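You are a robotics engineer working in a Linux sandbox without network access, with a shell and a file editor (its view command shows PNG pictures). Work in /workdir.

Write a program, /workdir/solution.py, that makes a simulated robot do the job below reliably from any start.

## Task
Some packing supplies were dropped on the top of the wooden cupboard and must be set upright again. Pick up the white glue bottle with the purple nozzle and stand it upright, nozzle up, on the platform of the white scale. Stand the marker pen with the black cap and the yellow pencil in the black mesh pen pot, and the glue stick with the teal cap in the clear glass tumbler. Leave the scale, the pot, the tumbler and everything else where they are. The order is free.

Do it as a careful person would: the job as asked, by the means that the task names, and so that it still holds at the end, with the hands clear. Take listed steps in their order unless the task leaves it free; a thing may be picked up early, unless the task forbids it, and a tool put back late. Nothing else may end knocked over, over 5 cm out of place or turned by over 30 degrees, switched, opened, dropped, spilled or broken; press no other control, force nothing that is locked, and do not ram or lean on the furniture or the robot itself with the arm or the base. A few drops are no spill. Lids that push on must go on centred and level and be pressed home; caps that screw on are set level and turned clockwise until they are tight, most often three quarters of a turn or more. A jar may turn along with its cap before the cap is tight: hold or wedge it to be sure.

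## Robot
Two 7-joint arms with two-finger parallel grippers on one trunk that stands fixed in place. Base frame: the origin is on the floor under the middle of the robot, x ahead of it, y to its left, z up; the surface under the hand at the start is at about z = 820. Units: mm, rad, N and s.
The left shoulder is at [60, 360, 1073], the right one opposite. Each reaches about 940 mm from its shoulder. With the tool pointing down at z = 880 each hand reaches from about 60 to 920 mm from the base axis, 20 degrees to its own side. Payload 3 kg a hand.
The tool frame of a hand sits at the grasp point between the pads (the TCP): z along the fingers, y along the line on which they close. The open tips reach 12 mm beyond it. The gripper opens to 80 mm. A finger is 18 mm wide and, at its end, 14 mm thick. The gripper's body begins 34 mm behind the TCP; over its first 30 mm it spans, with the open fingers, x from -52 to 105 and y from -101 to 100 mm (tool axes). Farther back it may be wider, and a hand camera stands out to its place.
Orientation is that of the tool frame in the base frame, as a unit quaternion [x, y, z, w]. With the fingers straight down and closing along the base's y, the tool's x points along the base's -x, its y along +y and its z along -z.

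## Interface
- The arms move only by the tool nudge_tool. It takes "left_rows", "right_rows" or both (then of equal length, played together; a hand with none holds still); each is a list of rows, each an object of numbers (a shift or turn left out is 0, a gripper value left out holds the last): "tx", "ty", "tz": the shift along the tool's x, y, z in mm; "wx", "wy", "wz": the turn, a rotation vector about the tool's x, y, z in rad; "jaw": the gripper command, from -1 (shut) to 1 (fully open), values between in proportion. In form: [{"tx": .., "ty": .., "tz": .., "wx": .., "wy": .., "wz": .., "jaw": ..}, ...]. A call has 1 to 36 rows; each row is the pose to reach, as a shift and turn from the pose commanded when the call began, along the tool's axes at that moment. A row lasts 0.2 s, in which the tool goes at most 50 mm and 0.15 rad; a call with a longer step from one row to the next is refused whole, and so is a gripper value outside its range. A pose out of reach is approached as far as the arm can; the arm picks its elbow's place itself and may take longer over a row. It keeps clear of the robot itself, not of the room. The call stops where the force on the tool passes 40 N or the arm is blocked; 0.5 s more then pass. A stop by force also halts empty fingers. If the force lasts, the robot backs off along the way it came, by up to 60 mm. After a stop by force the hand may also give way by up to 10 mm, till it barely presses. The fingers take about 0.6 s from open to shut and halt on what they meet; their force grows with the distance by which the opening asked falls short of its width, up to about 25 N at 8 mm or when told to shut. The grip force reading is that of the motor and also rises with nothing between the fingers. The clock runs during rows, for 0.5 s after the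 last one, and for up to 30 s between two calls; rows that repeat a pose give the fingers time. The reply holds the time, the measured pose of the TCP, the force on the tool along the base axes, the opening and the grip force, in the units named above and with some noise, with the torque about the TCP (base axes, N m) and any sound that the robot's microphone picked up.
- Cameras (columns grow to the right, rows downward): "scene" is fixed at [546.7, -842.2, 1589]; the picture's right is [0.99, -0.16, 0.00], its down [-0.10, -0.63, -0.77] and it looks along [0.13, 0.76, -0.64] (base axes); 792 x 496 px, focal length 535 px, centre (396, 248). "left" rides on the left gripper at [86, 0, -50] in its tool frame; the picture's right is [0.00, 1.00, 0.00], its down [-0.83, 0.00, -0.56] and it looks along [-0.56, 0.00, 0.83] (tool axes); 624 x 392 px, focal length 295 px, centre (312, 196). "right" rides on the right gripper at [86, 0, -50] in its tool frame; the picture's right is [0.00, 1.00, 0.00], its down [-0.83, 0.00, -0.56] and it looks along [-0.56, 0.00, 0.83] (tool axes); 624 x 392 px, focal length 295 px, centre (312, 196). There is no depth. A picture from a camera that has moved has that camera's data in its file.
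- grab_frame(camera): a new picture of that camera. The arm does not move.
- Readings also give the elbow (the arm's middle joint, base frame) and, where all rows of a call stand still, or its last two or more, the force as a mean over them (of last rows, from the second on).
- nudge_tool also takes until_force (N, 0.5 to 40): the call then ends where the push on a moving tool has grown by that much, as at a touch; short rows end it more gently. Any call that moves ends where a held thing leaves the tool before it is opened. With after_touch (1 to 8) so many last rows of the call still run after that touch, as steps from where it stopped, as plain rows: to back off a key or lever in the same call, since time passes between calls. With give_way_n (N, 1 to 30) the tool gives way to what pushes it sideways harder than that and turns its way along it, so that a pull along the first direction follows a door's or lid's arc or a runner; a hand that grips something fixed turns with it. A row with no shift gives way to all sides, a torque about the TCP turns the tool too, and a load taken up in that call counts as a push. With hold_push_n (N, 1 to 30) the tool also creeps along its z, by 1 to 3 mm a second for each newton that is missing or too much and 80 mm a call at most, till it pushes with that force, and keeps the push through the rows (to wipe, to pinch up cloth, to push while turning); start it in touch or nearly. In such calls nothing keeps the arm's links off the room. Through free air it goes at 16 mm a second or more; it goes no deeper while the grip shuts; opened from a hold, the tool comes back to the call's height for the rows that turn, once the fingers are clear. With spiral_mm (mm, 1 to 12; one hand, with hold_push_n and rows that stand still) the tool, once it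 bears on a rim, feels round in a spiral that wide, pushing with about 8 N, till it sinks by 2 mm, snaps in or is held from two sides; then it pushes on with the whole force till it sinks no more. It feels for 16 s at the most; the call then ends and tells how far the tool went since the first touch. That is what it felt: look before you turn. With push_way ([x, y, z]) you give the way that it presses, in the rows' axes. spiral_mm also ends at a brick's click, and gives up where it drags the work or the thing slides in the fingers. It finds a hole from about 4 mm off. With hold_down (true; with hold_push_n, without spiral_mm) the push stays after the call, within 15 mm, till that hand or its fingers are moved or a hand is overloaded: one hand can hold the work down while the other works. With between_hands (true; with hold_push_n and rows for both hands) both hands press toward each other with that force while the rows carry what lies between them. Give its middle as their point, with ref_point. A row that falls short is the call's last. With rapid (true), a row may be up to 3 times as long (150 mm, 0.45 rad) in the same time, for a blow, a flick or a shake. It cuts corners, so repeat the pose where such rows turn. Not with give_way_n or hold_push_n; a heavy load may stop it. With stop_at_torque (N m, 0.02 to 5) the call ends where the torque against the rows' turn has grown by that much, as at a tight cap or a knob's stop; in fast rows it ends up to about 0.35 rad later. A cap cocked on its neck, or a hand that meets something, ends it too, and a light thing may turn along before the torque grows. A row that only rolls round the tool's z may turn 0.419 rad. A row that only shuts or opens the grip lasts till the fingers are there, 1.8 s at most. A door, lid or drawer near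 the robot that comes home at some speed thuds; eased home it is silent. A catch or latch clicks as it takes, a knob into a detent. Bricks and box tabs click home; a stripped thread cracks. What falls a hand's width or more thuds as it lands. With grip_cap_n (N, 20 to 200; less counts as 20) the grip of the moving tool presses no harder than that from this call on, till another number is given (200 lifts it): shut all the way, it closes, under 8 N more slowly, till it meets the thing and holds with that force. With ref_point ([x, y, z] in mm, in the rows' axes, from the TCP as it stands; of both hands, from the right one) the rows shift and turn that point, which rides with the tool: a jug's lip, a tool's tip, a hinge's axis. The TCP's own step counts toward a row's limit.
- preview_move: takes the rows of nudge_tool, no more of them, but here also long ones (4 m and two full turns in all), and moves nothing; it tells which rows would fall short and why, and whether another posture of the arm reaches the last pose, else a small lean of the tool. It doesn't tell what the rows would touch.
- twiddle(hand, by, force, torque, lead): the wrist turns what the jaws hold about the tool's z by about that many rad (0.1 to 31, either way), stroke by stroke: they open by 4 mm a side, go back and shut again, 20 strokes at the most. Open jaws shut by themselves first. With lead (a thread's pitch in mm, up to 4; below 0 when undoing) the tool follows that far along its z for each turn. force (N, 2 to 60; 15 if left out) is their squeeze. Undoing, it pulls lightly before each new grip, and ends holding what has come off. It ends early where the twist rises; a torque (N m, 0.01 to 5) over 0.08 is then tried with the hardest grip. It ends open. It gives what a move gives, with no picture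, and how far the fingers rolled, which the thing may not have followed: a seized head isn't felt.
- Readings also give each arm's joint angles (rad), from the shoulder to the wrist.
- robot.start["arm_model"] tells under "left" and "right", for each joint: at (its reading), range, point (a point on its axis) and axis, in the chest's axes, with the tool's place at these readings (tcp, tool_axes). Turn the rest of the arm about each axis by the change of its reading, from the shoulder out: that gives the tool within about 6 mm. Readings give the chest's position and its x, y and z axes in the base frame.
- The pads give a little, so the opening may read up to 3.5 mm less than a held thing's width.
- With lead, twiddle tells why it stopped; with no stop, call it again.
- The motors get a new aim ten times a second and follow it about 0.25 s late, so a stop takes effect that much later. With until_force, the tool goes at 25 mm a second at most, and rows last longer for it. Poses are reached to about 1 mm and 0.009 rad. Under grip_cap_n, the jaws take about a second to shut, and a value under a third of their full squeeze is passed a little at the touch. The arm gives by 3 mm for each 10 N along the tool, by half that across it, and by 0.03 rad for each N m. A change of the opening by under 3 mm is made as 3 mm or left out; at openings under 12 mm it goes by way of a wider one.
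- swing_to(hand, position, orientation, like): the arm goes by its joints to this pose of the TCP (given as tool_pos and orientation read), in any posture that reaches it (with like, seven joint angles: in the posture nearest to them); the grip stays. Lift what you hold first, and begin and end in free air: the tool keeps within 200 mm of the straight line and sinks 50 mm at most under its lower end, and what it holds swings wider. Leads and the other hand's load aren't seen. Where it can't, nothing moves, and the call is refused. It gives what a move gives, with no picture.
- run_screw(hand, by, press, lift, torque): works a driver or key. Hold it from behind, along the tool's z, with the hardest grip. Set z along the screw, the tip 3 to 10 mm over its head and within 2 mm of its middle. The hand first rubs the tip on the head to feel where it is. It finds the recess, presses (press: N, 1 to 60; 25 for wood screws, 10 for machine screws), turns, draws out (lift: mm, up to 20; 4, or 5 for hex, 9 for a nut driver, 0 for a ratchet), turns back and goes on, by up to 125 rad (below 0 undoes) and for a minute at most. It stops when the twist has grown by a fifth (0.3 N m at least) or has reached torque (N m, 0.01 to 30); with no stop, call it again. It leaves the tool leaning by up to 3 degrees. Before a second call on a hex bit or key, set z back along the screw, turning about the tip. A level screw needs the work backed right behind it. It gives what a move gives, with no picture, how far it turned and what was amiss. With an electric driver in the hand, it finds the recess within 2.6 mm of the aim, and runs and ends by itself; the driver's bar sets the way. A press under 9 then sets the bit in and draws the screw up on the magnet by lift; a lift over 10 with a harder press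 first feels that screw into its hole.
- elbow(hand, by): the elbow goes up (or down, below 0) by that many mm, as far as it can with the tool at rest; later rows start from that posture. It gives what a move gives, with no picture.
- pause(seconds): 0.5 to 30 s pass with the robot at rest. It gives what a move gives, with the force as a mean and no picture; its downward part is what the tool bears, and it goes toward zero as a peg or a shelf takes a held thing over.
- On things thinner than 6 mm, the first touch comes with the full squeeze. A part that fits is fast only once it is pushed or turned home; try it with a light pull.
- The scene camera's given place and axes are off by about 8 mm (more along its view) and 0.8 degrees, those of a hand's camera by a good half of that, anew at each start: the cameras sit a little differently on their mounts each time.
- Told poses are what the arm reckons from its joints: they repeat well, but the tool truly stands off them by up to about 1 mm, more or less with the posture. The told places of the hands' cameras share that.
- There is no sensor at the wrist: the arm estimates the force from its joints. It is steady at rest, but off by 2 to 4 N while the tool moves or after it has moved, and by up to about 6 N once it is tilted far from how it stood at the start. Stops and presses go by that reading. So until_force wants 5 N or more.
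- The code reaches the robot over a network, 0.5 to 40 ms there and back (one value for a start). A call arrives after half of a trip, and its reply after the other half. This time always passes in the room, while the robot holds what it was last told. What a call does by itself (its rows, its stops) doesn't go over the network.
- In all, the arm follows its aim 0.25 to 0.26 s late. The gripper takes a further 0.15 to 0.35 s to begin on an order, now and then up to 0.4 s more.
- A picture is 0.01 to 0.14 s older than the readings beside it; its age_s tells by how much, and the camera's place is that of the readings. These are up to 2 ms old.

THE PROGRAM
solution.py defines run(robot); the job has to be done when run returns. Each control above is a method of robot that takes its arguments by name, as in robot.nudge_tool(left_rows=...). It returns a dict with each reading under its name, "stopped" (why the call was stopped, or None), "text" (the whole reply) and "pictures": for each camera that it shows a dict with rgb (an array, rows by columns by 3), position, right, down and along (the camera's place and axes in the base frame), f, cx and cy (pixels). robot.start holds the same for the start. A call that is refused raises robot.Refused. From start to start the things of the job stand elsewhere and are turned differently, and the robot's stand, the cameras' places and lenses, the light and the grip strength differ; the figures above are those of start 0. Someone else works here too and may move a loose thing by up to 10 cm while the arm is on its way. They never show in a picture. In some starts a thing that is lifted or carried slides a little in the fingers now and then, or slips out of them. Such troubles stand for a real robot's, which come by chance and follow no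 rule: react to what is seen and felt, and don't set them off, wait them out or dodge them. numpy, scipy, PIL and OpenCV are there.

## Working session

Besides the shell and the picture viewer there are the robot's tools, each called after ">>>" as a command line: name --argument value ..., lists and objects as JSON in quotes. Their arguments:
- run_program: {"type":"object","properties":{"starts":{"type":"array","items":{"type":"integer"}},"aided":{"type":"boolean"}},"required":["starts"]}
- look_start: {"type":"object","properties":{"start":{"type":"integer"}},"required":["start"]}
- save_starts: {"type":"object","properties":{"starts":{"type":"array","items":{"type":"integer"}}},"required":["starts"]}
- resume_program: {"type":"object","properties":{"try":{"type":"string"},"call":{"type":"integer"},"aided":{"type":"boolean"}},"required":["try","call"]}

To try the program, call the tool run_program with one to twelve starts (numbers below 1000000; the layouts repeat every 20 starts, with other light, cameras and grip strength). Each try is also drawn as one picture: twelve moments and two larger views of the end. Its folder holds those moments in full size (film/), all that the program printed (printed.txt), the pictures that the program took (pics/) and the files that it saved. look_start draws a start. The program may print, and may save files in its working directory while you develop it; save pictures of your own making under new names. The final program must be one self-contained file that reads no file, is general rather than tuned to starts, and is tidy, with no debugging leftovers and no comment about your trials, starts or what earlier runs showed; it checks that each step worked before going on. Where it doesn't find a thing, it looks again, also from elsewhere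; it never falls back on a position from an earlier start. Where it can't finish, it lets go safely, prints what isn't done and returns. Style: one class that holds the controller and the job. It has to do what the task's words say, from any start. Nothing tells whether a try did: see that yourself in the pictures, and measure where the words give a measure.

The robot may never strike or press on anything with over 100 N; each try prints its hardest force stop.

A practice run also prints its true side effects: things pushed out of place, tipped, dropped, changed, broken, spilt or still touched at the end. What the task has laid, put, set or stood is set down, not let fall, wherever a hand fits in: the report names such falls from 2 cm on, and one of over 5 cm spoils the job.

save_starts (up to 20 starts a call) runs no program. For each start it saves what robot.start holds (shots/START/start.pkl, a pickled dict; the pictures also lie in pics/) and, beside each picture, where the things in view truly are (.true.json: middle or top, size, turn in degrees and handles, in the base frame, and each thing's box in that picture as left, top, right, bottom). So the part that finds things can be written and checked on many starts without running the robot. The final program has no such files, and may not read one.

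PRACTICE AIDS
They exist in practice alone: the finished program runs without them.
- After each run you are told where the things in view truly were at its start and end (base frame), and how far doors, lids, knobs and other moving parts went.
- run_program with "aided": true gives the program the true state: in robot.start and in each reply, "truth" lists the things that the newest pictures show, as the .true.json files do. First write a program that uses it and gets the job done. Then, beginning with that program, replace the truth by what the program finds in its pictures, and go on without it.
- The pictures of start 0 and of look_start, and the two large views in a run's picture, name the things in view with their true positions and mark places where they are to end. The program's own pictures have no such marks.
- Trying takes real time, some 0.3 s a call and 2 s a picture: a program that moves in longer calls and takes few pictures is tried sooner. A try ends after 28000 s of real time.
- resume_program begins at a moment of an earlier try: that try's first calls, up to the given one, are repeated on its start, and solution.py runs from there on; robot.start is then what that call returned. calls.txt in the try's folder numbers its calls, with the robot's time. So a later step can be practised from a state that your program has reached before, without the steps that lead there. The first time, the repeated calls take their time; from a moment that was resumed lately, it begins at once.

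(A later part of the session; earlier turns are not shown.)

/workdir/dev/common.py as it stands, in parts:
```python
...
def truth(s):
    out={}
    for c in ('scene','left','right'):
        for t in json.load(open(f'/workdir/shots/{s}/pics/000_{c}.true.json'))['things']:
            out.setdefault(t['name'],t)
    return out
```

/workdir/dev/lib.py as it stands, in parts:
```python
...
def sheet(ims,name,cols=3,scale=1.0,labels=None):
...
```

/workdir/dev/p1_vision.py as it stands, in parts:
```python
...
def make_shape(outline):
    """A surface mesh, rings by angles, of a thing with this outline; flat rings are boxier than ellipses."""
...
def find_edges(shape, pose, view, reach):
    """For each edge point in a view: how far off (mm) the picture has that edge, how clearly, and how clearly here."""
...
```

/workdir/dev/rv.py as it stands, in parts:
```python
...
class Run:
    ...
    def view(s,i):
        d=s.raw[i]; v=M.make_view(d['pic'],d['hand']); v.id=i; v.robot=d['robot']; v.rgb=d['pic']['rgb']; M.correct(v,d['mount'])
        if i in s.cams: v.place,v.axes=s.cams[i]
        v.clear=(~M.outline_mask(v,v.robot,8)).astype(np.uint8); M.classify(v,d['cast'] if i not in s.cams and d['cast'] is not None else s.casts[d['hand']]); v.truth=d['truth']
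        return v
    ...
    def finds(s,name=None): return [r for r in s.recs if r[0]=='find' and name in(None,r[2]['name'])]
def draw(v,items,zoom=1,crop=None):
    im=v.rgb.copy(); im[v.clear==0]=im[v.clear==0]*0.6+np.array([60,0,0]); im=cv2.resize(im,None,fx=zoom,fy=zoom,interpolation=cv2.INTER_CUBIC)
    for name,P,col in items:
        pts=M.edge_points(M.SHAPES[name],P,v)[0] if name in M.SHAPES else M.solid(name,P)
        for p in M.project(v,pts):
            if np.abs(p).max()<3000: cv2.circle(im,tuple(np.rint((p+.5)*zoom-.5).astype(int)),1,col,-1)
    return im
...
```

View /workdir/view/a.png

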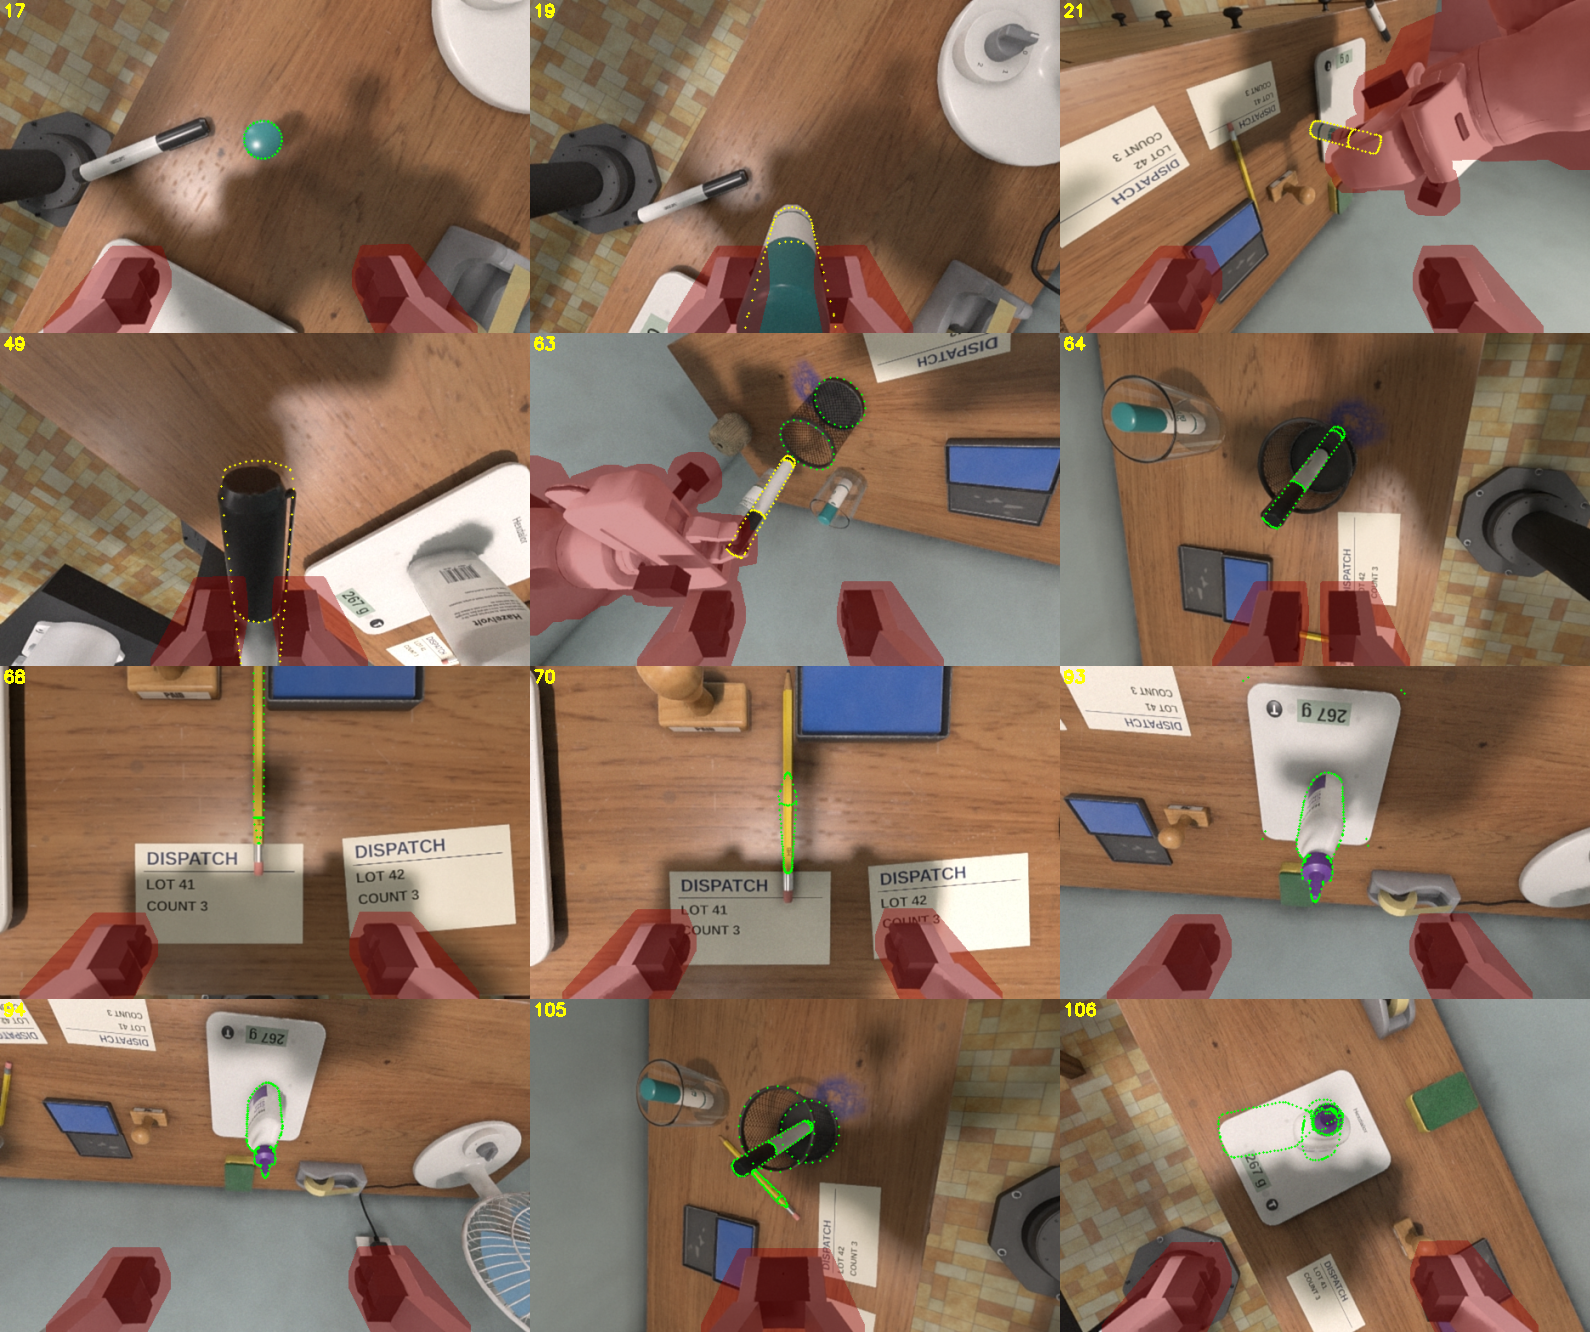

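```bash
cd /workdir/dev; cat > t6.py <<'EOF'
from rv import *
sh=M.SHAPES['marker']; W,B=M.WHITE,M.BLACK
G=[]
for run,groups in(('009_start1',([47,48],[56,57],[59,60])),('009_start16',([26,27],[33,34],[66,67]))):
  R=Run(run)
  for ids in groups:
    V=[R.view(i) for i in ids]
    P=[r[2]['result'][0] for r in R.finds('marker') if r[2]['ids']==ids][0]
    G.append([P,V,np.diag([2,2,.1,.001,.001,.05])])
  extra=R
x0=np.array([7.5,-64,8.7,-60,19,9,60,8,67.5,67.5]); sc=np.array([.3,1,.2,1,1,.2,1,.3,.5,.5])
def shape(x): return M.make_shape([(-x[8],x[0],x[0],B),(min(x[3],-55),x[2],x[2],W),(x[4]-3,x[2],x[2],W),(x[4],x[5],x[5],B),(min(x[6],66),x[5],x[5],B),(x[9],x[7],x[7],B)])
def cost(u):
    s=shape(x0+u*sc); c=0
    for P,V,_ in G:
        for v in V:
            e=M.find_edges(s,P,v,4)
            if e: w=e[3]**2; c+=(w*(1-1/(1+(e[2]/1.2)**2))).sum()/w.sum()
    return c+0.003*(u**2).sum()
u=np.zeros(len(x0))
for it in range(4):
    s=shape(x0+u*sc)
    for g in G: g[0],q=M.fit(s,g[0],g[1],g[2]); print(g[0][:3,3]-g[1][0].truth['marker pen']['centre'],round(q,2),end=' ')
    best=cost(u)
    for st in(1,.5,.25):
        for k in range(len(u)):
            for d in(st,-st):
                while True:
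                    t=u.copy(); t[k]+=d; c=cost(t)
                    if c<best: u,best=t,c
                    else: break
    print('\n',round(best,2),(x0+u*sc).round(2).tolist())
s=shape(x0+u*sc); M.SHAPES['marker']=s
g=[r[2] for r in R.recs if r[0]=='grip' and r[2]['ids']==[35]][0]
R1=Run('009_start1'); pp=R1.finds('pencil'); pp=[r[2]['result'][0] for r in pp if r[2]['ids']==[89,90]][0]
sheet([draw(G[a][1][b],[('marker',G[a][0],(0,255,0))],2)[:,450:800] for a,b in((0,1),(1,1),(3,1))]+[draw(R.view(35),[('marker',g['tool']@np.linalg.inv(g['held'].grasp.pose),(0,255,0))],2)[:,450:800],draw(R1.view(89),[('pencil',pp,(0,255,0))],2)[:,450:800]],'a',5,1)
EOF
time python t6.py
```

```text
[-2.3  0.3  0.7] 0.77 [ 0.6 -2.3 -0.3] 0.86 [ 0.6 -2.5 -0.3] 0.87 [-1.8 -1.5  0.7] 0.77 [-2.  -1.7  0.7] 0.76 [ 1.1 -1.3 -0.2] 0.87 
 1.42 [8.1, -64.0, 8.65, -59.25, 18.75, 8.6, 58.0, 7.78, 67.5, 67.75]
[-2.4  0.4  0.7] 0.76 [ 0.5 -2.4 -0.2] 0.86 [ 0.6 -2.6 -0.3] 0.86 [-1.9 -1.4  0.7] 0.77 [-2.  -1.7  0.7] 0.76 [ 1.1 -1.3 -0.3] 0.87 
 1.34 [7.88, -64.0, 8.65, -59.25, 18.75, 8.55, 58.0, 7.78, 67.75, 67.62]
[-2.5  0.3  0.7] 0.77 [ 0.5 -2.4 -0.2] 0.86 [ 0.5 -2.6 -0.3] 0.86 [-1.9 -1.4  0.7] 0.77 [-2.  -1.7  0.7] 0.76 [ 1.1 -1.3 -0.3] 0.87 
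 1.33 [7.8, -64.0, 8.65, -59.25, 18.75, 8.55, 58.0, 7.7, 67.75, 67.62]
[-2.5  0.3  0.7] 0.77 [ 0.5 -2.4 -0.2] 0.86 [ 0.5 -2.6 -0.2] 0.86 [-1.9 -1.3  0.6] 0.77 [-2.  -1.6  0.7] 0.76 [ 1.1 -1.3 -0.3] 0.87 
 1.33 [8.02, -64.0, 8.6, -59.25, 18.75, 8.55, 58.0, 7.7, 67.75, 67.62]
real	0m4.537s
user	0m4.127s
sys	0m0.564s
```

View /workdir/view/a.png

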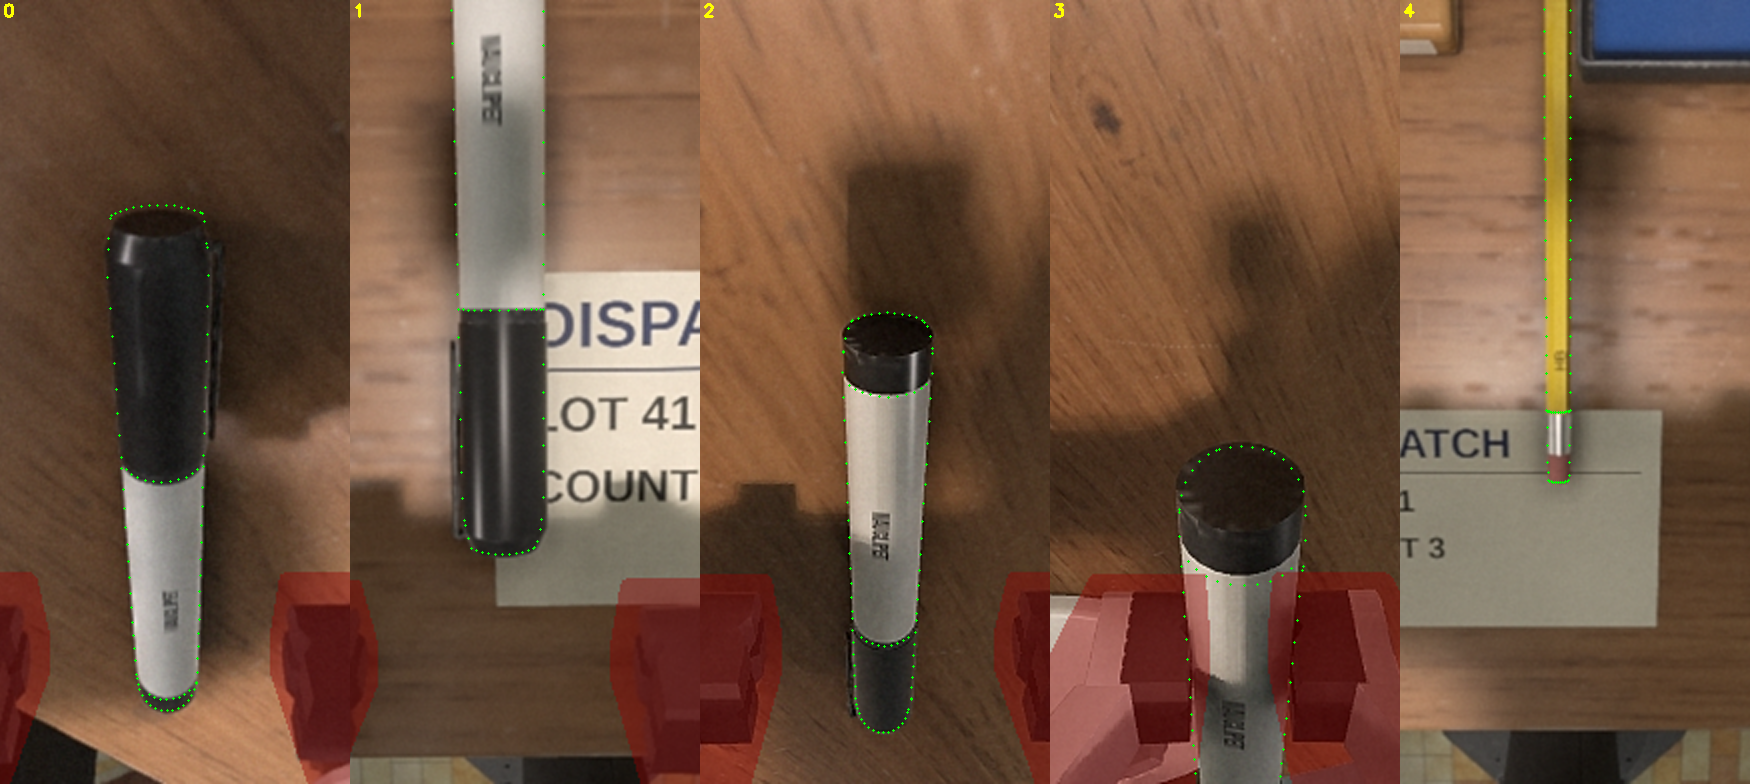

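```bash
cd /workdir/dev && ls -la && wc -l p1_vision.py p1b_scene.py p2_plan.py p3_job.py debug.py && cat p1_vision.py
```

```text
total 140104
drwxr-xr-x 3 agent agent    4096 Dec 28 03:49 .
drwxr-xr-x 8 agent agent    4096 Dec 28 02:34 ..
drwxr-xr-x 2 agent agent    4096 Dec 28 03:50 __pycache__
-rw-r--r-- 1 agent agent    3243 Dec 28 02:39 cache_0.pkl
-rw-r--r-- 1 agent agent    3243 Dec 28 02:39 cache_1.pkl
-rw-r--r-- 1 agent agent    3243 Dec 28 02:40 cache_10.pkl
-rw-r--r-- 1 agent agent    3243 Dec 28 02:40 cache_11.pkl
-rw-r--r-- 1 agent agent    3243 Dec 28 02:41 cache_12.pkl
-rw-r--r-- 1 agent agent    3243 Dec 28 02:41 cache_13.pkl
-rw-r--r-- 1 agent agent    3243 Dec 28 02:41 cache_14.pkl
-rw-r--r-- 1 agent agent    3243 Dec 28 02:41 cache_15.pkl
-rw-r--r-- 1 agent agent    3243 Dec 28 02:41 cache_16.pkl
-rw-r--r-- 1 agent agent    3243 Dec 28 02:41 cache_17.pkl
-rw-r--r-- 1 agent agent    3243 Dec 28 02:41 cache_18.pkl
-rw-r--r-- 1 agent agent    3243 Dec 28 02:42 cache_19.pkl
-rw-r--r-- 1 agent agent    3243 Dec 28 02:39 cache_2.pkl
-rw-r--r-- 1 agent agent    3243 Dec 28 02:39 cache_3.pkl
-rw-r--r-- 1 agent agent    3243 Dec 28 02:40 cache_4.pkl
-rw-r--r-- 1 agent agent    3243 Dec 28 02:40 cache_5.pkl
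-rw-r--r-- 1 agent agent    3243 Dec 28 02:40 cache_6.pkl
-rw-r--r-- 1 agent agent    3243 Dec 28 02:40 cache_7.pkl
-rw-r--r-- 1 agent agent    3243 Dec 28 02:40 cache_8.pkl
-rw-r--r-- 1 agent agent    3243 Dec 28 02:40 cache_9.pkl
-rw-r--r-- 1 agent agent    5100 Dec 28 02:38 cal.py
-rw-r--r-- 1 agent agent    1732 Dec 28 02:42 col.py
-rw-r--r-- 1 agent agent     333 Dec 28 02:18 common.py
-rw-r--r-- 1 agent agent    1427 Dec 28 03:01 data.py
-rw-r--r-- 1 agent agent    6481 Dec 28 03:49 debug.py
-rw-r--r-- 1 agent agent    5041 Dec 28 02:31 lib.py
-rw-r--r-- 1 agent agent     601 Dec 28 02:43 m2.py
-rw-r--r-- 1 agent agent    1794 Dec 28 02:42 meas.py
-rw-r--r-- 1 agent agent      95 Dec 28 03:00 mk.sh
-rw-r--r-- 1 agent agent   23759 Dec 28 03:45 p1_vision.py
-rw-r--r-- 1 agent agent    8890 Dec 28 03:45 p1b_scene.py
-rw-r--r-- 1 agent agent   23180 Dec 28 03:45 p2_plan.py
-rw-r--r-- 1 agent agent   22304 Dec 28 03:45 p3_job.py
-rw-r--r-- 1 agent agent    2604 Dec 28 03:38 rv.py
-rw-r--r-- 1 agent agent   78133 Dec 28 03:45 sol.py
-rw-r--r-- 1 agent agent     866 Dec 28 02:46 t1.py
-rw-r--r-- 1 agent agent    1503 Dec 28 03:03 t2.py
-rw-r--r-- 1 agent agent    2458 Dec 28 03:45 t3.py
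-rw-r--r-- 1 agent agent     605 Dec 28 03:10 t4.py
-rw-r--r-- 1 agent agent     857 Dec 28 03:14 t5.py
-rw-r--r-- 1 agent agent    1833 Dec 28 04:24 t6.py
-rw-r--r-- 1 agent agent    1220 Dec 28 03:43 t7.py
-rw-r--r-- 1 agent agent    5617 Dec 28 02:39 vis.py
-rw-r--r-- 1 agent agent 7153901 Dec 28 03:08 world_0.pkl
-rw-r--r-- 1 agent agent 7153901 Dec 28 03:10 world_1.pkl
-rw-r--r-- 1 agent agent 7153901 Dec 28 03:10 world_10.pkl
-rw-r--r-- 1 agent agent 7153901 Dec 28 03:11 world_11.pkl
-rw-r--r-- 1 agent agent 7153901 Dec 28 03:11 world_12.pkl
-rw-r--r-- 1 agent agent 7153901 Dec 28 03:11 world_13.pkl
-rw-r--r-- 1 agent agent 7153901 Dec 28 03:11 world_14.pkl
-rw-r--r-- 1 agent agent 7153901 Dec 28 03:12 world_15.pkl
-rw-r--r-- 1 agent agent 7153901 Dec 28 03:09 world_16.pkl
-rw-r--r-- 1 agent agent 7153901 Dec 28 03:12 world_17.pkl
-rw-r--r-- 1 agent agent 7153901 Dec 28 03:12 world_18.pkl
-rw-r--r-- 1 agent agent 7153901 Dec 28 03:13 world_19.pkl
-rw-r--r-- 1 agent agent 7153901 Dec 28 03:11 world_2.pkl
-rw-r--r-- 1 agent agent 7153901 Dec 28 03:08 world_3.pkl
-rw-r--r-- 1 agent agent 7153901 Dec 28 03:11 world_4.pkl
-rw-r--r-- 1 agent agent 7153901 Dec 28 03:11 world_5.pkl
-rw-r--r-- 1 agent agent 7153901 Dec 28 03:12 world_6.pkl
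-rw-r--r-- 1 agent agent 7153901 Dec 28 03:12 world_7.pkl
-rw-r--r-- 1 agent agent 7153901 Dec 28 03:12 world_8.pkl
-rw-r--r-- 1 agent agent 7153901 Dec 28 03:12 world_9.pkl
  484 p1_vision.py
  155 p1b_scene.py
  405 p2_plan.py
  431 p3_job.py
   95 debug.py
 1570 total
import math
from contextlib import suppress
from types import SimpleNamespace as Record

import cv2
import numpy as np
from scipy import ndimage
from scipy.sparse.csgraph import dijkstra
from scipy.spatial.distance import cdist
from scipy.spatial.transform import Rotation

HANDS = ("left", "right")
OTHER = {"left": "right", "right": "left"}
SIDE = {"left": 1, "right": -1}
UP = np.array([0.0, 0.0, 1.0])
WHITE, BLACK, PURPLE, TEAL, YELLOW, WOOD, PLAIN, LIGHT, RED, BLUE = range(10)
WOOD_TINT = np.array([0.29, -0.32])
ROOM_X, ROOM_Y, CELL = (440, 1160), (-920, 1040), 7.0

# Outlines from foot to head: place along the axis, half width, half thickness, colour from there on.
OUTLINES = {
    "glue stick": [(-48.5, 12.2, 12.2, WHITE), (13.5, 12.2, 12.2, TEAL), (48.5, 12, 12, TEAL)],
    "glue bottle": [(-87.5, 30, 18, WHITE), (-82, 33, 21, WHITE), (4, 33, 21, WHITE), (12, 31.5, 20.3, WHITE),
                    (20, 27.3, 18.5, WHITE), (42.5, 12.5, 12.5, WHITE), (46, 12.5, 12.5, PURPLE),
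                    (46.5, 14.2, 14.2, PURPLE), (61, 14.2, 14.2, PURPLE), (65, 7, 7, PURPLE), (87.5, 2.8, 2.8, PURPLE)],
    "marker": [(-67.5, 8, 8, BLACK), (-60, 8.7, 8.7, WHITE), (19, 9, 9, BLACK), (67.5, 9, 9, BLACK)],
    "pencil": [(-86, 0.6, 0.6, PLAIN), (-67, 3.8, 3.8, YELLOW), (63, 3.8, 3.8, PLAIN), (86, 3.5, 3.5, PLAIN)],
}
CUPS = {"pen pot": Record(radius=38.5, wall=2.0, height=93.5, floor=3.0),
        "tumbler": Record(radius=38.7, wall=1.5, height=92.0, floor=11.5)}
SCALE = Record(half=np.array([110.0, 85.0]), height=18.0, pan_shift=18.0, pan_half=70.0)
HOMES = {"glue stick": "tumbler", "glue bottle": "scale", "marker": "pen pot", "pencil": "pen pot"}

# Where a thing may be held: place along its axis, roll about it, how far the tips pass the axis, cost.
HOLDS = {
    "glue stick": [(40, 0, 9.5, 3), (33, 0, 9.5, 1), (22, 0, 9.5, 0), (5, 0, 9.5, 0)],
    "glue bottle": [(along, roll, bite, cost + abs(along + 25) / 20) for along in range(-70, 1, 10)
                    for roll, bite, cost in ((0, 13, 0), (0, 9, 1), (10, 9, 3), (170, 9, 3), (90, 5, 1))]
                   + [(54, roll, 10, 4) for roll in (0, 45, 90, 135)],
    "marker": [(56, 0, 6.5, 0.6), (46, 0, 6.5, 0.3), (10, 0, 6.5, 0), (-30, 0, 6.5, 0.5)],
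    "pencil": [(55, 0, 3.5, 1), (38, 0, 3.5, 0), (0, 0, 3.5, 0), (-40, 0, 3.5, 0.5)],
}
SLANTS = (0, 15, 30, 45, 57, 65, 77, 90, 105, 120)
SURE = {"pen pot": 0.25, "tumbler": 0.18, "scale": 0.45, **dict.fromkeys(OUTLINES, 0.6)}

# First looks of the left hand, mirrored for the right, from above the front edge: place, turn, tilt, way of the tilt.
SURVEY = [((580, 170, 1130), 0, 0, 0), ((570, 250, 1130), -45, 0, 0), ((570, 400, 1130), 0, 0, 0),
          ((570, 600, 1130), -35, 0, 0), ((570, 560, 1150), 0, 30, 0), ((570, 200, 1150), 30, 30, 30)]
PARKING = np.array([480.0, 470.0, 1170.0])
HOVER, LIFT, SETTING = 110.0, 120.0, 70.0
DETOUR, CRAMPED = 8.0, 9.0


# ---------------------------------------------------------------- geometry

def unit(v):
    v = np.asarray(v, float)
    return v / (np.linalg.norm(v, axis=-1, keepdims=True) + 1e-12)


def length(v):
    return np.linalg.norm(v, axis=-1)


def turn(rotvec):
    return Rotation.from_rotvec(rotvec).as_matrix()


def heading(azimuth, tilt=90.0):
    """Unit vectors that lean from the vertical by tilt toward azimuth (degrees)."""
    a, t = np.broadcast_arrays(np.radians(azimuth), np.radians(tilt))
    return np.stack([np.sin(t) * np.cos(a), np.sin(t) * np.sin(a), np.cos(t)], -1)


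def frame(place, z, x):
    """4x4 poses at place whose z axis is z and whose x axis is as near to x as can be."""
    place, z, x = np.broadcast_arrays(place, unit(z), x)
    x = unit(x - z * (x * z).sum(-1, keepdims=True))
    pose = np.zeros(z.shape[:-1] + (4, 4))
    pose[..., :3, :], pose[..., 3, 3] = np.stack([x, np.cross(z, x), z, place], -1), 1
    return pose


def shifted(pose, shift):
    pose = pose + np.zeros(np.shape(shift)[:-1] + (4, 4))
    pose[..., :3, 3] += shift
    return pose


def pointing(place, spin=0.0, tilt=0.0, way=0.0):
    """The pose of a tool that points down, spun about the vertical, then tilted toward a way (degrees)."""
    axes = turn(np.radians(tilt) * heading(way - 90)) @ heading([spin + 180, spin], [90, 180]).T
    return frame(np.array(place, float), axes[:, 1], axes[:, 0])


def moved(pose, points):
    return points @ np.swapaxes(pose[..., :3, :3], -1, -2) + pose[..., None, :3, 3]


def tilt_of(axis):
    return np.degrees(np.arccos(np.clip(axis[..., 2], -1, 1)))


def combinations(*choices):
    return [a.ravel() for a in np.meshgrid(*choices, indexing="ij")]


def ramp(value, low, high):
    return np.clip((value - low) / (high - low), 0, 1)


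def make_shape(outline):
    """A surface mesh, rings by angles, of a thing with this outline; flat rings are boxier than ellipses."""
    rows = np.array(outline, float)
    rings = [rows[0] * (1, 0.3, 0.3, 1), rows[0] * (1, 0.9, 0.9, 1)]
    for a, b in zip(rows, rows[1:]):
        count = math.ceil((b[0] - a[0]) / 6)
        rings += [np.r_[a[:3] + (b[:3] - a[:3]) * k / count, a[3]] for k in range(count)]
    rings = np.array(rings + [rows[-1], rows[-1] * (1, 0.9, 0.9, 1), rows[-1] * (1, 0.3, 0.3, 1)])
    angle = np.linspace(0, 2 * np.pi, 32, endpoint=False)
    power = 1 + rings[:, 1:2] / rings[:, 2:3]
    bulge = (np.abs(np.cos(angle)) ** power + np.abs(np.sin(angle)) ** power) ** (-1 / power)
    points = np.stack(np.broadcast_arrays(rings[:, 1:2] * bulge * np.cos(angle), rings[:, 2:3] * bulge * np.sin(angle),
                                          rings[:, :1]), -1)
    along = unit(np.diff(points, axis=0))
    along = np.concatenate([along[:1], along[1:] + along[:-1], along[-1:]])
    normals = unit(np.cross(np.roll(points, -1, 1) - np.roll(points, 1, 1), along))
    return Record(rows=rows, points=points, normals=normals, colours=rings[:, 3].astype(int),
                  half=rows[-1, 0], round=np.allclose(rows[:, 1], rows[:, 2]))


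SHAPES = {name: make_shape(outline) for name, outline in OUTLINES.items()}


def half_width(shape, along, side=1):
    return np.interp(along, shape.rows[:, 0], shape.rows[:, side])


def lowest(shape, pose):
    """Height of the lowest point of a shape at these poses."""
    up, rows = pose[..., 2, None, :], shape.rows
    return (up[..., 3] + up[..., 2] * rows[:, 0] - np.hypot(up[..., 0] * rows[:, 1], up[..., 1] * rows[:, 2])).min(-1)


def resting(shape, pose, z):
    return shifted(pose, (z - lowest(shape, pose))[..., None] * UP)


# ---------------------------------------------------------------- pictures

def make_view(picture, hand):
    axes = Rotation.from_matrix(np.stack([picture["right"], picture["down"], picture["along"]], 1)).as_matrix()
    view = Record(hand=hand, f=picture["f"], mid=np.array([picture["cx"], picture["cy"]]) - 0.5,
                  told=(np.array(picture["position"], float), axes),
                  clear=np.ones(picture["rgb"].shape[:2], np.uint8),
                  log=np.log(cv2.GaussianBlur(picture["rgb"].astype(np.float32), (0, 0), 0.6) + 8))
    correct(view, np.zeros(6))
    return view


def correct(view, error):
    place, axes = view.told
    view.place, view.axes = place + axes @ error[:3], axes @ turn(error[3:])


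def project(view, points):
    local = (points - view.place) @ view.axes
    return view.mid + view.f * local[..., :2] / np.maximum(local[..., 2:], 1e-3)


def rays(view, pixels):
    return np.concatenate([(pixels - view.mid) / view.f, np.ones(pixels.shape[:-1] + (1,))], -1) @ view.axes.T


def on_level(view, pixels, z):
    way = rays(view, pixels)
    return view.place + way * ((z - view.place[2]) / np.minimum(way[..., 2], -1e-6))[..., None]


def read(image, pixels, how=cv2.INTER_LINEAR):
    return cv2.remap(image, np.clip(pixels, -9, 9999).astype(np.float32), None, how)


def shown(view, pixels):
    return read(view.clear, pixels, cv2.INTER_NEAREST) > 0


def outline_mask(view, solids, grow=0):
    """The pixels that these convex solids, each given by points, cover in a view."""
    mask = np.zeros(view.clear.shape, np.uint8)
    for points in solids:
        points = points[(points - view.place) @ view.axes[:, 2] > 10]
        if len(points) > 2:
            cv2.fillConvexPoly(mask, cv2.convexHull(np.rint(project(view, points)).astype(np.int32)), 1)
    return cv2.dilate(mask, np.ones((2 * grow + 1,) * 2, np.uint8)) > 0


def hiding(view, solids):
    return Record(**{**vars(view), "clear": view.clear * ~outline_mask(view, solids, 4)})


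def level_grid(z, step, x=ROOM_X, y=ROOM_Y):
    gx, gy = np.meshgrid(np.arange(*x, step), np.arange(*y, step), indexing="ij")
    return np.stack([gx, gy, np.full(gx.shape, z)], -1)


def tint(log):
    return log[..., [0, 2]] - log[..., [1]]


def colour_cast(views, z):
    """A camera's colour cast, from how it shows the wood."""
    grid = level_grid(z, 8, (650, 950), (-500, 500))
    tints = np.concatenate([tint(read(v.log, project(v, grid))[shown(v, project(v, grid))]) for v in views])
    return np.median(tints[tints[:, 0] - tints[:, 1] > 0.3], 0) - WOOD_TINT


def nearby_mean(value, weight, spread=1):
    """At each pixel the weighted mean of value nearby, from farther off where there is no weight nearby."""
    small = [cv2.resize(a, None, fx=0.25, fy=0.25, interpolation=cv2.INTER_AREA) for a in (value * weight, weight)]
    total, mass = 1e-6 * value.mean(), 1e-6
    for blur, share in ((2.5 * spread, 1), (8 * spread, 0.05), (30, 0.002)):
        total = total + share * cv2.GaussianBlur(small[0], (0, 0), blur)
        mass = mass + share * cv2.GaussianBlur(small[1], (0, 0), blur)
    return cv2.resize(total / mass, value.shape[::-1])


def classify(view, cast):
    """Gives a view its tones: how well each pixel fits each colour class, then its light and its tint."""
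    light, (red, blue) = view.log[..., 1], np.moveaxis(tint(view.log) - cast.astype(np.float32), -1, 0)
    wood = ramp(np.hypot(red - 0.27, blue + 0.3), 0.3, 0.12)
    grey = ramp(np.hypot(red + 0.01, blue), 0.3, 0.12)
    over = light - nearby_mean(light, wood * view.clear)
    view.tones = np.stack([
        grey * ramp(over, -0.05, 0.3), grey * ramp(over, 0.1, -0.25),
        ramp(blue, 0.12, 0.35) * ramp(red, 0, 0.12), ramp(red, -0.17, -0.4) * ramp(np.abs(blue), 0.25, 0.12),
        ramp(blue + 0.5 * red, -0.3, -0.6) * ramp(red, -0.15, -0.02), wood, np.zeros_like(wood), light, red, blue], -1)


# ---------------------------------------------------------------- camera calibration

def summit(before, peak, after):
    return 0.5 * (before - after) / np.minimum(before - 2 * peak + after, -1e-9)


def match_top(views, z, reach, step=1.25, half=13):
    """Pairs of pixels in two views that show the same spot of the top."""
    grid, maps = level_grid(z, step), []
    for view in views:
        at = project(view, grid)
        light = read(view.log.mean(2), at, cv2.INTER_CUBIC)
        valid = shown(view, at) & (length(grid[..., :2] - view.place[:2]) < 1.3 * (view.place[2] - z))
        valid = cv2.erode(valid.astype(np.uint8), np.ones((2 * half + 9,) * 2, np.uint8), borderValue=0)
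        maps.append((cv2.GaussianBlur(light, (0, 0), 0.8) - cv2.GaussianBlur(light, (0, 0), 4), valid))
    which, pixels, wide = [], [], half + reach
    for i, (grain, valid) in enumerate(maps):
        spots = cv2.goodFeaturesToTrack(grain, 70, 1e-4, 18, mask=valid, blockSize=half)
        for c, r in [] if spots is None else spots[:, 0].astype(int):
            if min(r, c, grain.shape[0] - r - 1, grain.shape[1] - c - 1) < wide:
                continue
            patch = grain[r - half:r + half + 1, c - half:c + half + 1]
            for j, (other, there) in enumerate(maps):
                if j == i or not there[r, c]:
                    continue
                window = other[r - wide:r + wide + 1, c - wide:c + wide + 1]
                fit = cv2.matchTemplate(window, patch, cv2.TM_CCOEFF_NORMED)
                _, best, _, (u, v) = cv2.minMaxLoc(fit)
                if best > 0.7 and 0 < u < 2 * reach and 0 < v < 2 * reach:
                    shift = np.array([v + summit(*fit[v - 1:v + 2, u]), u + summit(*fit[v, u - 1:u + 2]), reach]) - reach
                    which.append((i, j))
                    pixels.append((project(views[i], grid[r, c]), project(views[j], grid[r, c] + step * shift)))
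    return np.array(which, int).reshape(-1, 2), np.array(pixels).reshape(-1, 2, 2)


def calibrate(views, z):
    """How each camera sits on its mount and how high the top is, found by making the views agree."""
    spread = np.r_[([4.0] * 3 + [0.008] * 3) * 2, ([0.6] * 3 + [0.002] * 3) * len(views), 10.0]
    mix = np.zeros((len(views), 7, len(spread)))
    mix[:, 6, -1] = 1
    for i, view in enumerate(views):
        for start in (6 * HANDS.index(view.hand), 12 + 6 * i):
            mix[i, :6, start:start + 6] = np.eye(6)
    state, probes = np.zeros(len(spread)), np.diag([0.1] * 3 + [1e-4] * 3 + [0.1])

    def land(errors):
        spots = np.zeros(which.shape + (2,))
        for i, (view, error) in enumerate(zip(views, errors)):
            correct(view, error[:6])
            spots[which == i] = on_level(view, pixels[which == i], z + error[6])[:, :2]
        return spots

    for reach, scales in ((14, (6, 4, 3, 2, 1.5, 1, 1)), (4, (1.5, 1, 0.8, 0.8))):
        which, pixels = match_top(views, z + state[-1], reach)
        for scale in scales:
            spots = land(mix @ state)
            slopes = np.stack([(land(mix @ state + d) - spots) / d.sum() for d in probes], -1) @ mix[which]
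            gap = spots[:, 0] - spots[:, 1]
            weight = 1 / (1 + (gap ** 2).sum(1) / scale ** 2)
            lhs = ((slopes[:, 0] - slopes[:, 1]) * weight[:, None, None]).reshape(-1, len(spread)) * spread
            rhs = lhs.T @ (gap * weight[:, None]).ravel() + state / spread
            state = state - spread * np.linalg.solve(lhs.T @ lhs + np.eye(len(spread)), rhs)
        land(mix @ state)
    return dict(zip(HANDS, state[:12].reshape(2, 6))), z + state[-1]


# ---------------------------------------------------------------- finding things

def level_map(views, images, grid):
    """The mean of one image per view over a level grid; near views count more."""
    total, mass = 0, 1e-3
    for view, image in zip(views, images):
        at = project(view, grid)
        weight = (shown(view, at) * np.minimum(300 / length(grid - view.place), 1) ** 3).astype(np.float32)
        total, mass = total + read(image, at).reshape(weight.shape + (-1,)) * weight[..., None], mass + weight
    return total / (mass[..., None] + 0.02)


def slid(image, cells):
    """The image as read that many cells (rows, columns) farther on."""
    return cv2.warpAffine(image, np.float32([[1, 0, cells[1]], [0, 1, cells[0]]]), image.shape[1::-1],
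                          flags=cv2.INTER_LINEAR | cv2.WARP_INVERSE_MAP)


def peaks(score, count, apart):
    score, found = score.copy(), []
    for _ in range(count):
        r, c = np.unravel_index(score.argmax(), score.shape)
        found.append((r, c))
        score[max(r - apart, 0):r + apart + 1, max(c - apart, 0):c + apart + 1] = -9
    return found


def search(shape, views, z, x, y, step=3.0):
    """The likeliest poses of a shape that lies, leans or stands on the top, by its colours."""
    colours = [c for c in np.unique(shape.colours) if c != PLAIN]
    images, levels = [np.ascontiguousarray(v.tones[..., colours]) for v in views], {}
    grid = level_grid(z, step, x, y)

    def tone(colour, point):
        height = round((point[2] - z) / 12) * 12 if point[2] - z > 25 else round((point[2] - z) / 4) * 4
        if height not in levels:
            levels[height] = cv2.split(level_map(views, images, grid + height * UP))
        return slid(levels[height][colours.index(colour)], point[:2] / step)

    along = np.linspace(4 - shape.half, shape.half - 4, 12)
    colour = shape.rows[np.searchsorted(shape.rows[:, 0], along) - 1, 3].astype(int)
    aims = [(0, 0)] + [(a, t) for t in (15, 30, 45, 65) for a in range(0, 360, 20)]
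    aims += [(a, 90) for a in range(0, 360, 5)] + [(0, 180)]
    poses = [resting(shape, frame(np.zeros(3), heading(a, t), heading(a + 90)), z) for a, t in aims]
    best, which = np.full(grid.shape[:2], -9.0), np.zeros(grid.shape[:2], int)
    for k, pose in enumerate(poses):
        score = 1.0
        for c in colours:
            contrast = 0
            for s in along[colour == c]:
                point, side = pose[:3, 3] + s * pose[:3, 2], (half_width(shape, s) + 7) * pose[:3, 0]
                contrast = contrast + tone(c, point) - 0.4 * (tone(c, point + side) + tone(c, point - side))
            score = score * np.maximum(contrast / (colour == c).sum(), 0.02)
        which[score > best] = k
        best = np.maximum(best, score)
    return [shifted(poses[which[r, c]], grid[r, c] * (1, 1, 0)) for r, c in peaks(best, 5, 4)]


def edge_points(shape, pose, view):
    """Points of a shape's contour and colour borders in a view, their outward ways, the colours in and outside."""
    points, normals = shape.points, shape.normals
    facing = (normals * unit((view.place - pose[:3, 3]) @ pose[:3, :3] - points)).sum(-1)
    colours = np.broadcast_to(shape.colours[:, None], facing.shape)
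    found = []
    for axis in (0, 1):
        after = np.roll(facing, -1, axis)
        cut = facing * after < 0
        cut[-1] &= axis == 1
        share = (facing[cut] / (facing[cut] - after[cut]))[:, None]
        spot, way = (a[cut] + share * (np.roll(a, -1, axis)[cut] - a[cut]) for a in (points, normals))
        found.append((spot, way, colours[cut], np.full(len(spot), PLAIN)))
    for ring in np.flatnonzero(np.diff(shape.colours)) + 1:
        spot = points[ring][facing[ring] > 0.3]
        found.append((spot, np.tile(UP, (len(spot), 1)), np.full(len(spot), shape.colours[ring - 1]),
                      np.full(len(spot), shape.colours[ring])))
    spot, way, inside, outside = (np.concatenate(part) for part in zip(*found))
    return moved(pose, spot), way @ pose[:3, :3].T, inside, outside


def find_edges(shape, pose, view, reach):
    """For each edge point in a view: how far off (mm) the picture has that edge, how clearly, and how clearly here."""
    spot, way, inside, outside = edge_points(shape, pose, view)
    if len(spot) < 4:
        return None
    at, sight = project(view, spot), unit(spot - view.place)
    keep = shown(view, at[None])[0] & (length(np.cross(way, sight)) > 0.3)
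    if keep.sum() < 4:
        return None
    spot, way, inside, outside, at, sight = (a[keep] for a in (spot, way, inside, outside, at, sight))
    way = unit(way - sight * (way * sight).sum(1, keepdims=True))
    across = project(view, spot + way) - at
    zoom = np.minimum(length(across), 1.3)
    wide = max(int(reach * np.median(zoom)), 2)
    steps = np.arange(-wide - 3, wide + 4)
    line = at[:, None] + steps[:, None] * (across / zoom[:, None])[:, None]
    tones, there, each = read(view.tones, line), shown(view, line), np.arange(len(spot))
    step = (tones[:, :-6] + tones[:, 1:-5] + tones[:, 2:-4] - tones[:, 4:-2] - tones[:, 5:-1] - tones[:, 6:]) / 3
    plain = np.tanh(length(step[..., LIGHT:] / (0.5, 0.35, 0.35)))
    classed = (step[each, :, inside] - step[each, :, outside]) / np.where(outside == PLAIN, 1, 2)[:, None]
    clarity = (0.6 * classed + 0.4 * plain) * there[:, :-6] * there[:, 6:]
    k = (clarity * (1 - 0.3 * (steps[3:-3] / wide) ** 2))[:, 1:-1].argmax(1) + 1
    off = k - wide + np.clip(summit(clarity[each, k - 1], clarity[each, k], clarity[each, k + 1]), -0.5, 0.5)
    here = clarity[:, wide - 1:wide + 2].max(1)
    return spot, way, off / zoom, np.maximum(clarity[each, k], 0), zoom, here, inside


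def fit(shape, pose, views, freedom, reaches=(9, 7, 5, 4, 3, 3)):
    """Fits a shape's edges to the views. Each row of freedom is a likely error: a shift and a turn about its middle.

    Gives the pose and how well it fits (0 to 1)."""
    state, pose = np.zeros(len(freedom)), pose.copy()
    for reach in reaches:
        edges = [e for e in (find_edges(shape, pose, view, reach) for view in views) if e]
        if not edges:
            return pose, 0.0
        spot, way, off, clarity, zoom, here, colour = (np.concatenate(part) for part in zip(*edges))
        slope = np.hstack([way, np.cross(spot - pose[:3, 3], way)]) @ freedom.T
        change = np.zeros(len(freedom))
        for scale in (reach, reach / 2, reach / 3):
            weight = (clarity * zoom / (1 + ((off - slope @ change) / scale) ** 2)) ** 2
            lhs = slope.T @ (slope * weight[:, None]) + np.eye(len(freedom))
            change = np.linalg.solve(lhs, slope.T @ (off * weight) - state)
        state, twist = state + change, change @ freedom
        pose[:3, 3] += twist[:3]
        pose[:3, :3] = turn(twist[3:]) @ pose[:3, :3]
    each = [np.average(here[colour == c], weights=zoom[colour == c]) if (colour == c).sum() > 3 else 0.35
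            for c in np.unique(shape.colours) if c != PLAIN]
    return pose, float(np.sqrt(max(min(each), 0) * max(each))) * min(len(spot) / 30, 1)


def loose(shift=10.0, angle=0.2):
    return np.diag([shift] * 3 + [angle] * 3)


def settle(shape, pose, views, z):
    """Fits a shape that may lie or stand flat at height z, or be in any other pose."""
    pose, quality = fit(shape, pose, views, loose())
    tilt = tilt_of(pose[:3, 2])
    if min(tilt, abs(tilt - 90), 180 - tilt) < 13 and abs(lowest(shape, pose) - z) < 15:
        lying = 45 < tilt < 135
        axis = pose[:3, 2] * ((1, 1, 0) if lying else UP)
        flat = frame(pose[:3, 3], axis, np.cross(UP, axis) if lying else pose[:3, 0] + 1e-6)
        again = fit(shape, resting(shape, flat, z), views, loose()[[0, 1, 5]], (8, 5, 4, 3, 3))
        if again[1] > quality - 0.12:
            return again
    return pose, quality


def rim_scores(views, cup, z, x, y, step=1.25):
    """Over a grid of middles: how much of the thin dark ring of a cup's rim shows there."""
    grid = level_grid(z + cup.height - 0.7, step, (x[0] - 50, x[1] + 50), (y[0] - 50, y[1] + 50))
    ways = heading(np.arange(0, 180, 22.5))[:, :2]
    total, mass = np.zeros((len(ways),) + grid.shape[:2], np.float32), np.zeros(grid.shape[:2], np.float32)
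    for view in views:
        at = project(view, grid)
        weight = cv2.erode(shown(view, at).astype(np.uint8), np.ones((9, 9), np.uint8))
        weight = (weight * np.minimum(300 / length(grid - view.place), 1) ** 3).astype(np.float32)
        light = read(view.log[..., 1], at, cv2.INTER_CUBIC)
        for ridge, way in zip(total, ways * (2 + cup.wall) / step):
            ridge += weight * np.clip((np.minimum(slid(light, way), slid(light, -way)) - light) / 0.2, 0, 1)
        mass += weight
    total, score = total / (mass + 0.02), 0
    for k, way in enumerate(heading(np.arange(0, 360, 7.5))[:, :2] / step):
        ridge = total[round(k / 3) % len(ways)]
        score = score + slid(ridge, way * cup.radius) - slid(ridge, way * (cup.radius + 8))
    return grid, score / 48


def find_cup(name, views, z, x, y, poses):
    """The pose of the pen pot (a rim over a dark floor) or of the tumbler (a rim over none), and how well it fits."""
    grid, score = rim_scores(views, CUPS[name], z, x, y)
    dark = level_map(views, [v.tones[..., BLACK].copy() for v in views], grid * (1, 1, 0) + (z + 3) * UP)
    dark = ramp(cv2.blur(dark[..., 0], (37, 37)), 0.25, 0.55)
    merit = score * (0.2 + dark if name == "pen pot" else 1.2 - dark)
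    for cup in CUPS.keys() & poses.keys():
        far = length(grid[..., :2] - poses[cup][:2, 3])
        merit *= np.where(far < 8, 1.6, 1) if cup == name else far > 60
    r, c = peaks(merit, 1, 1)[0]
    return frame(np.r_[grid[r, c, :2], z], UP, (1, 0, 0)), score[r, c]
```

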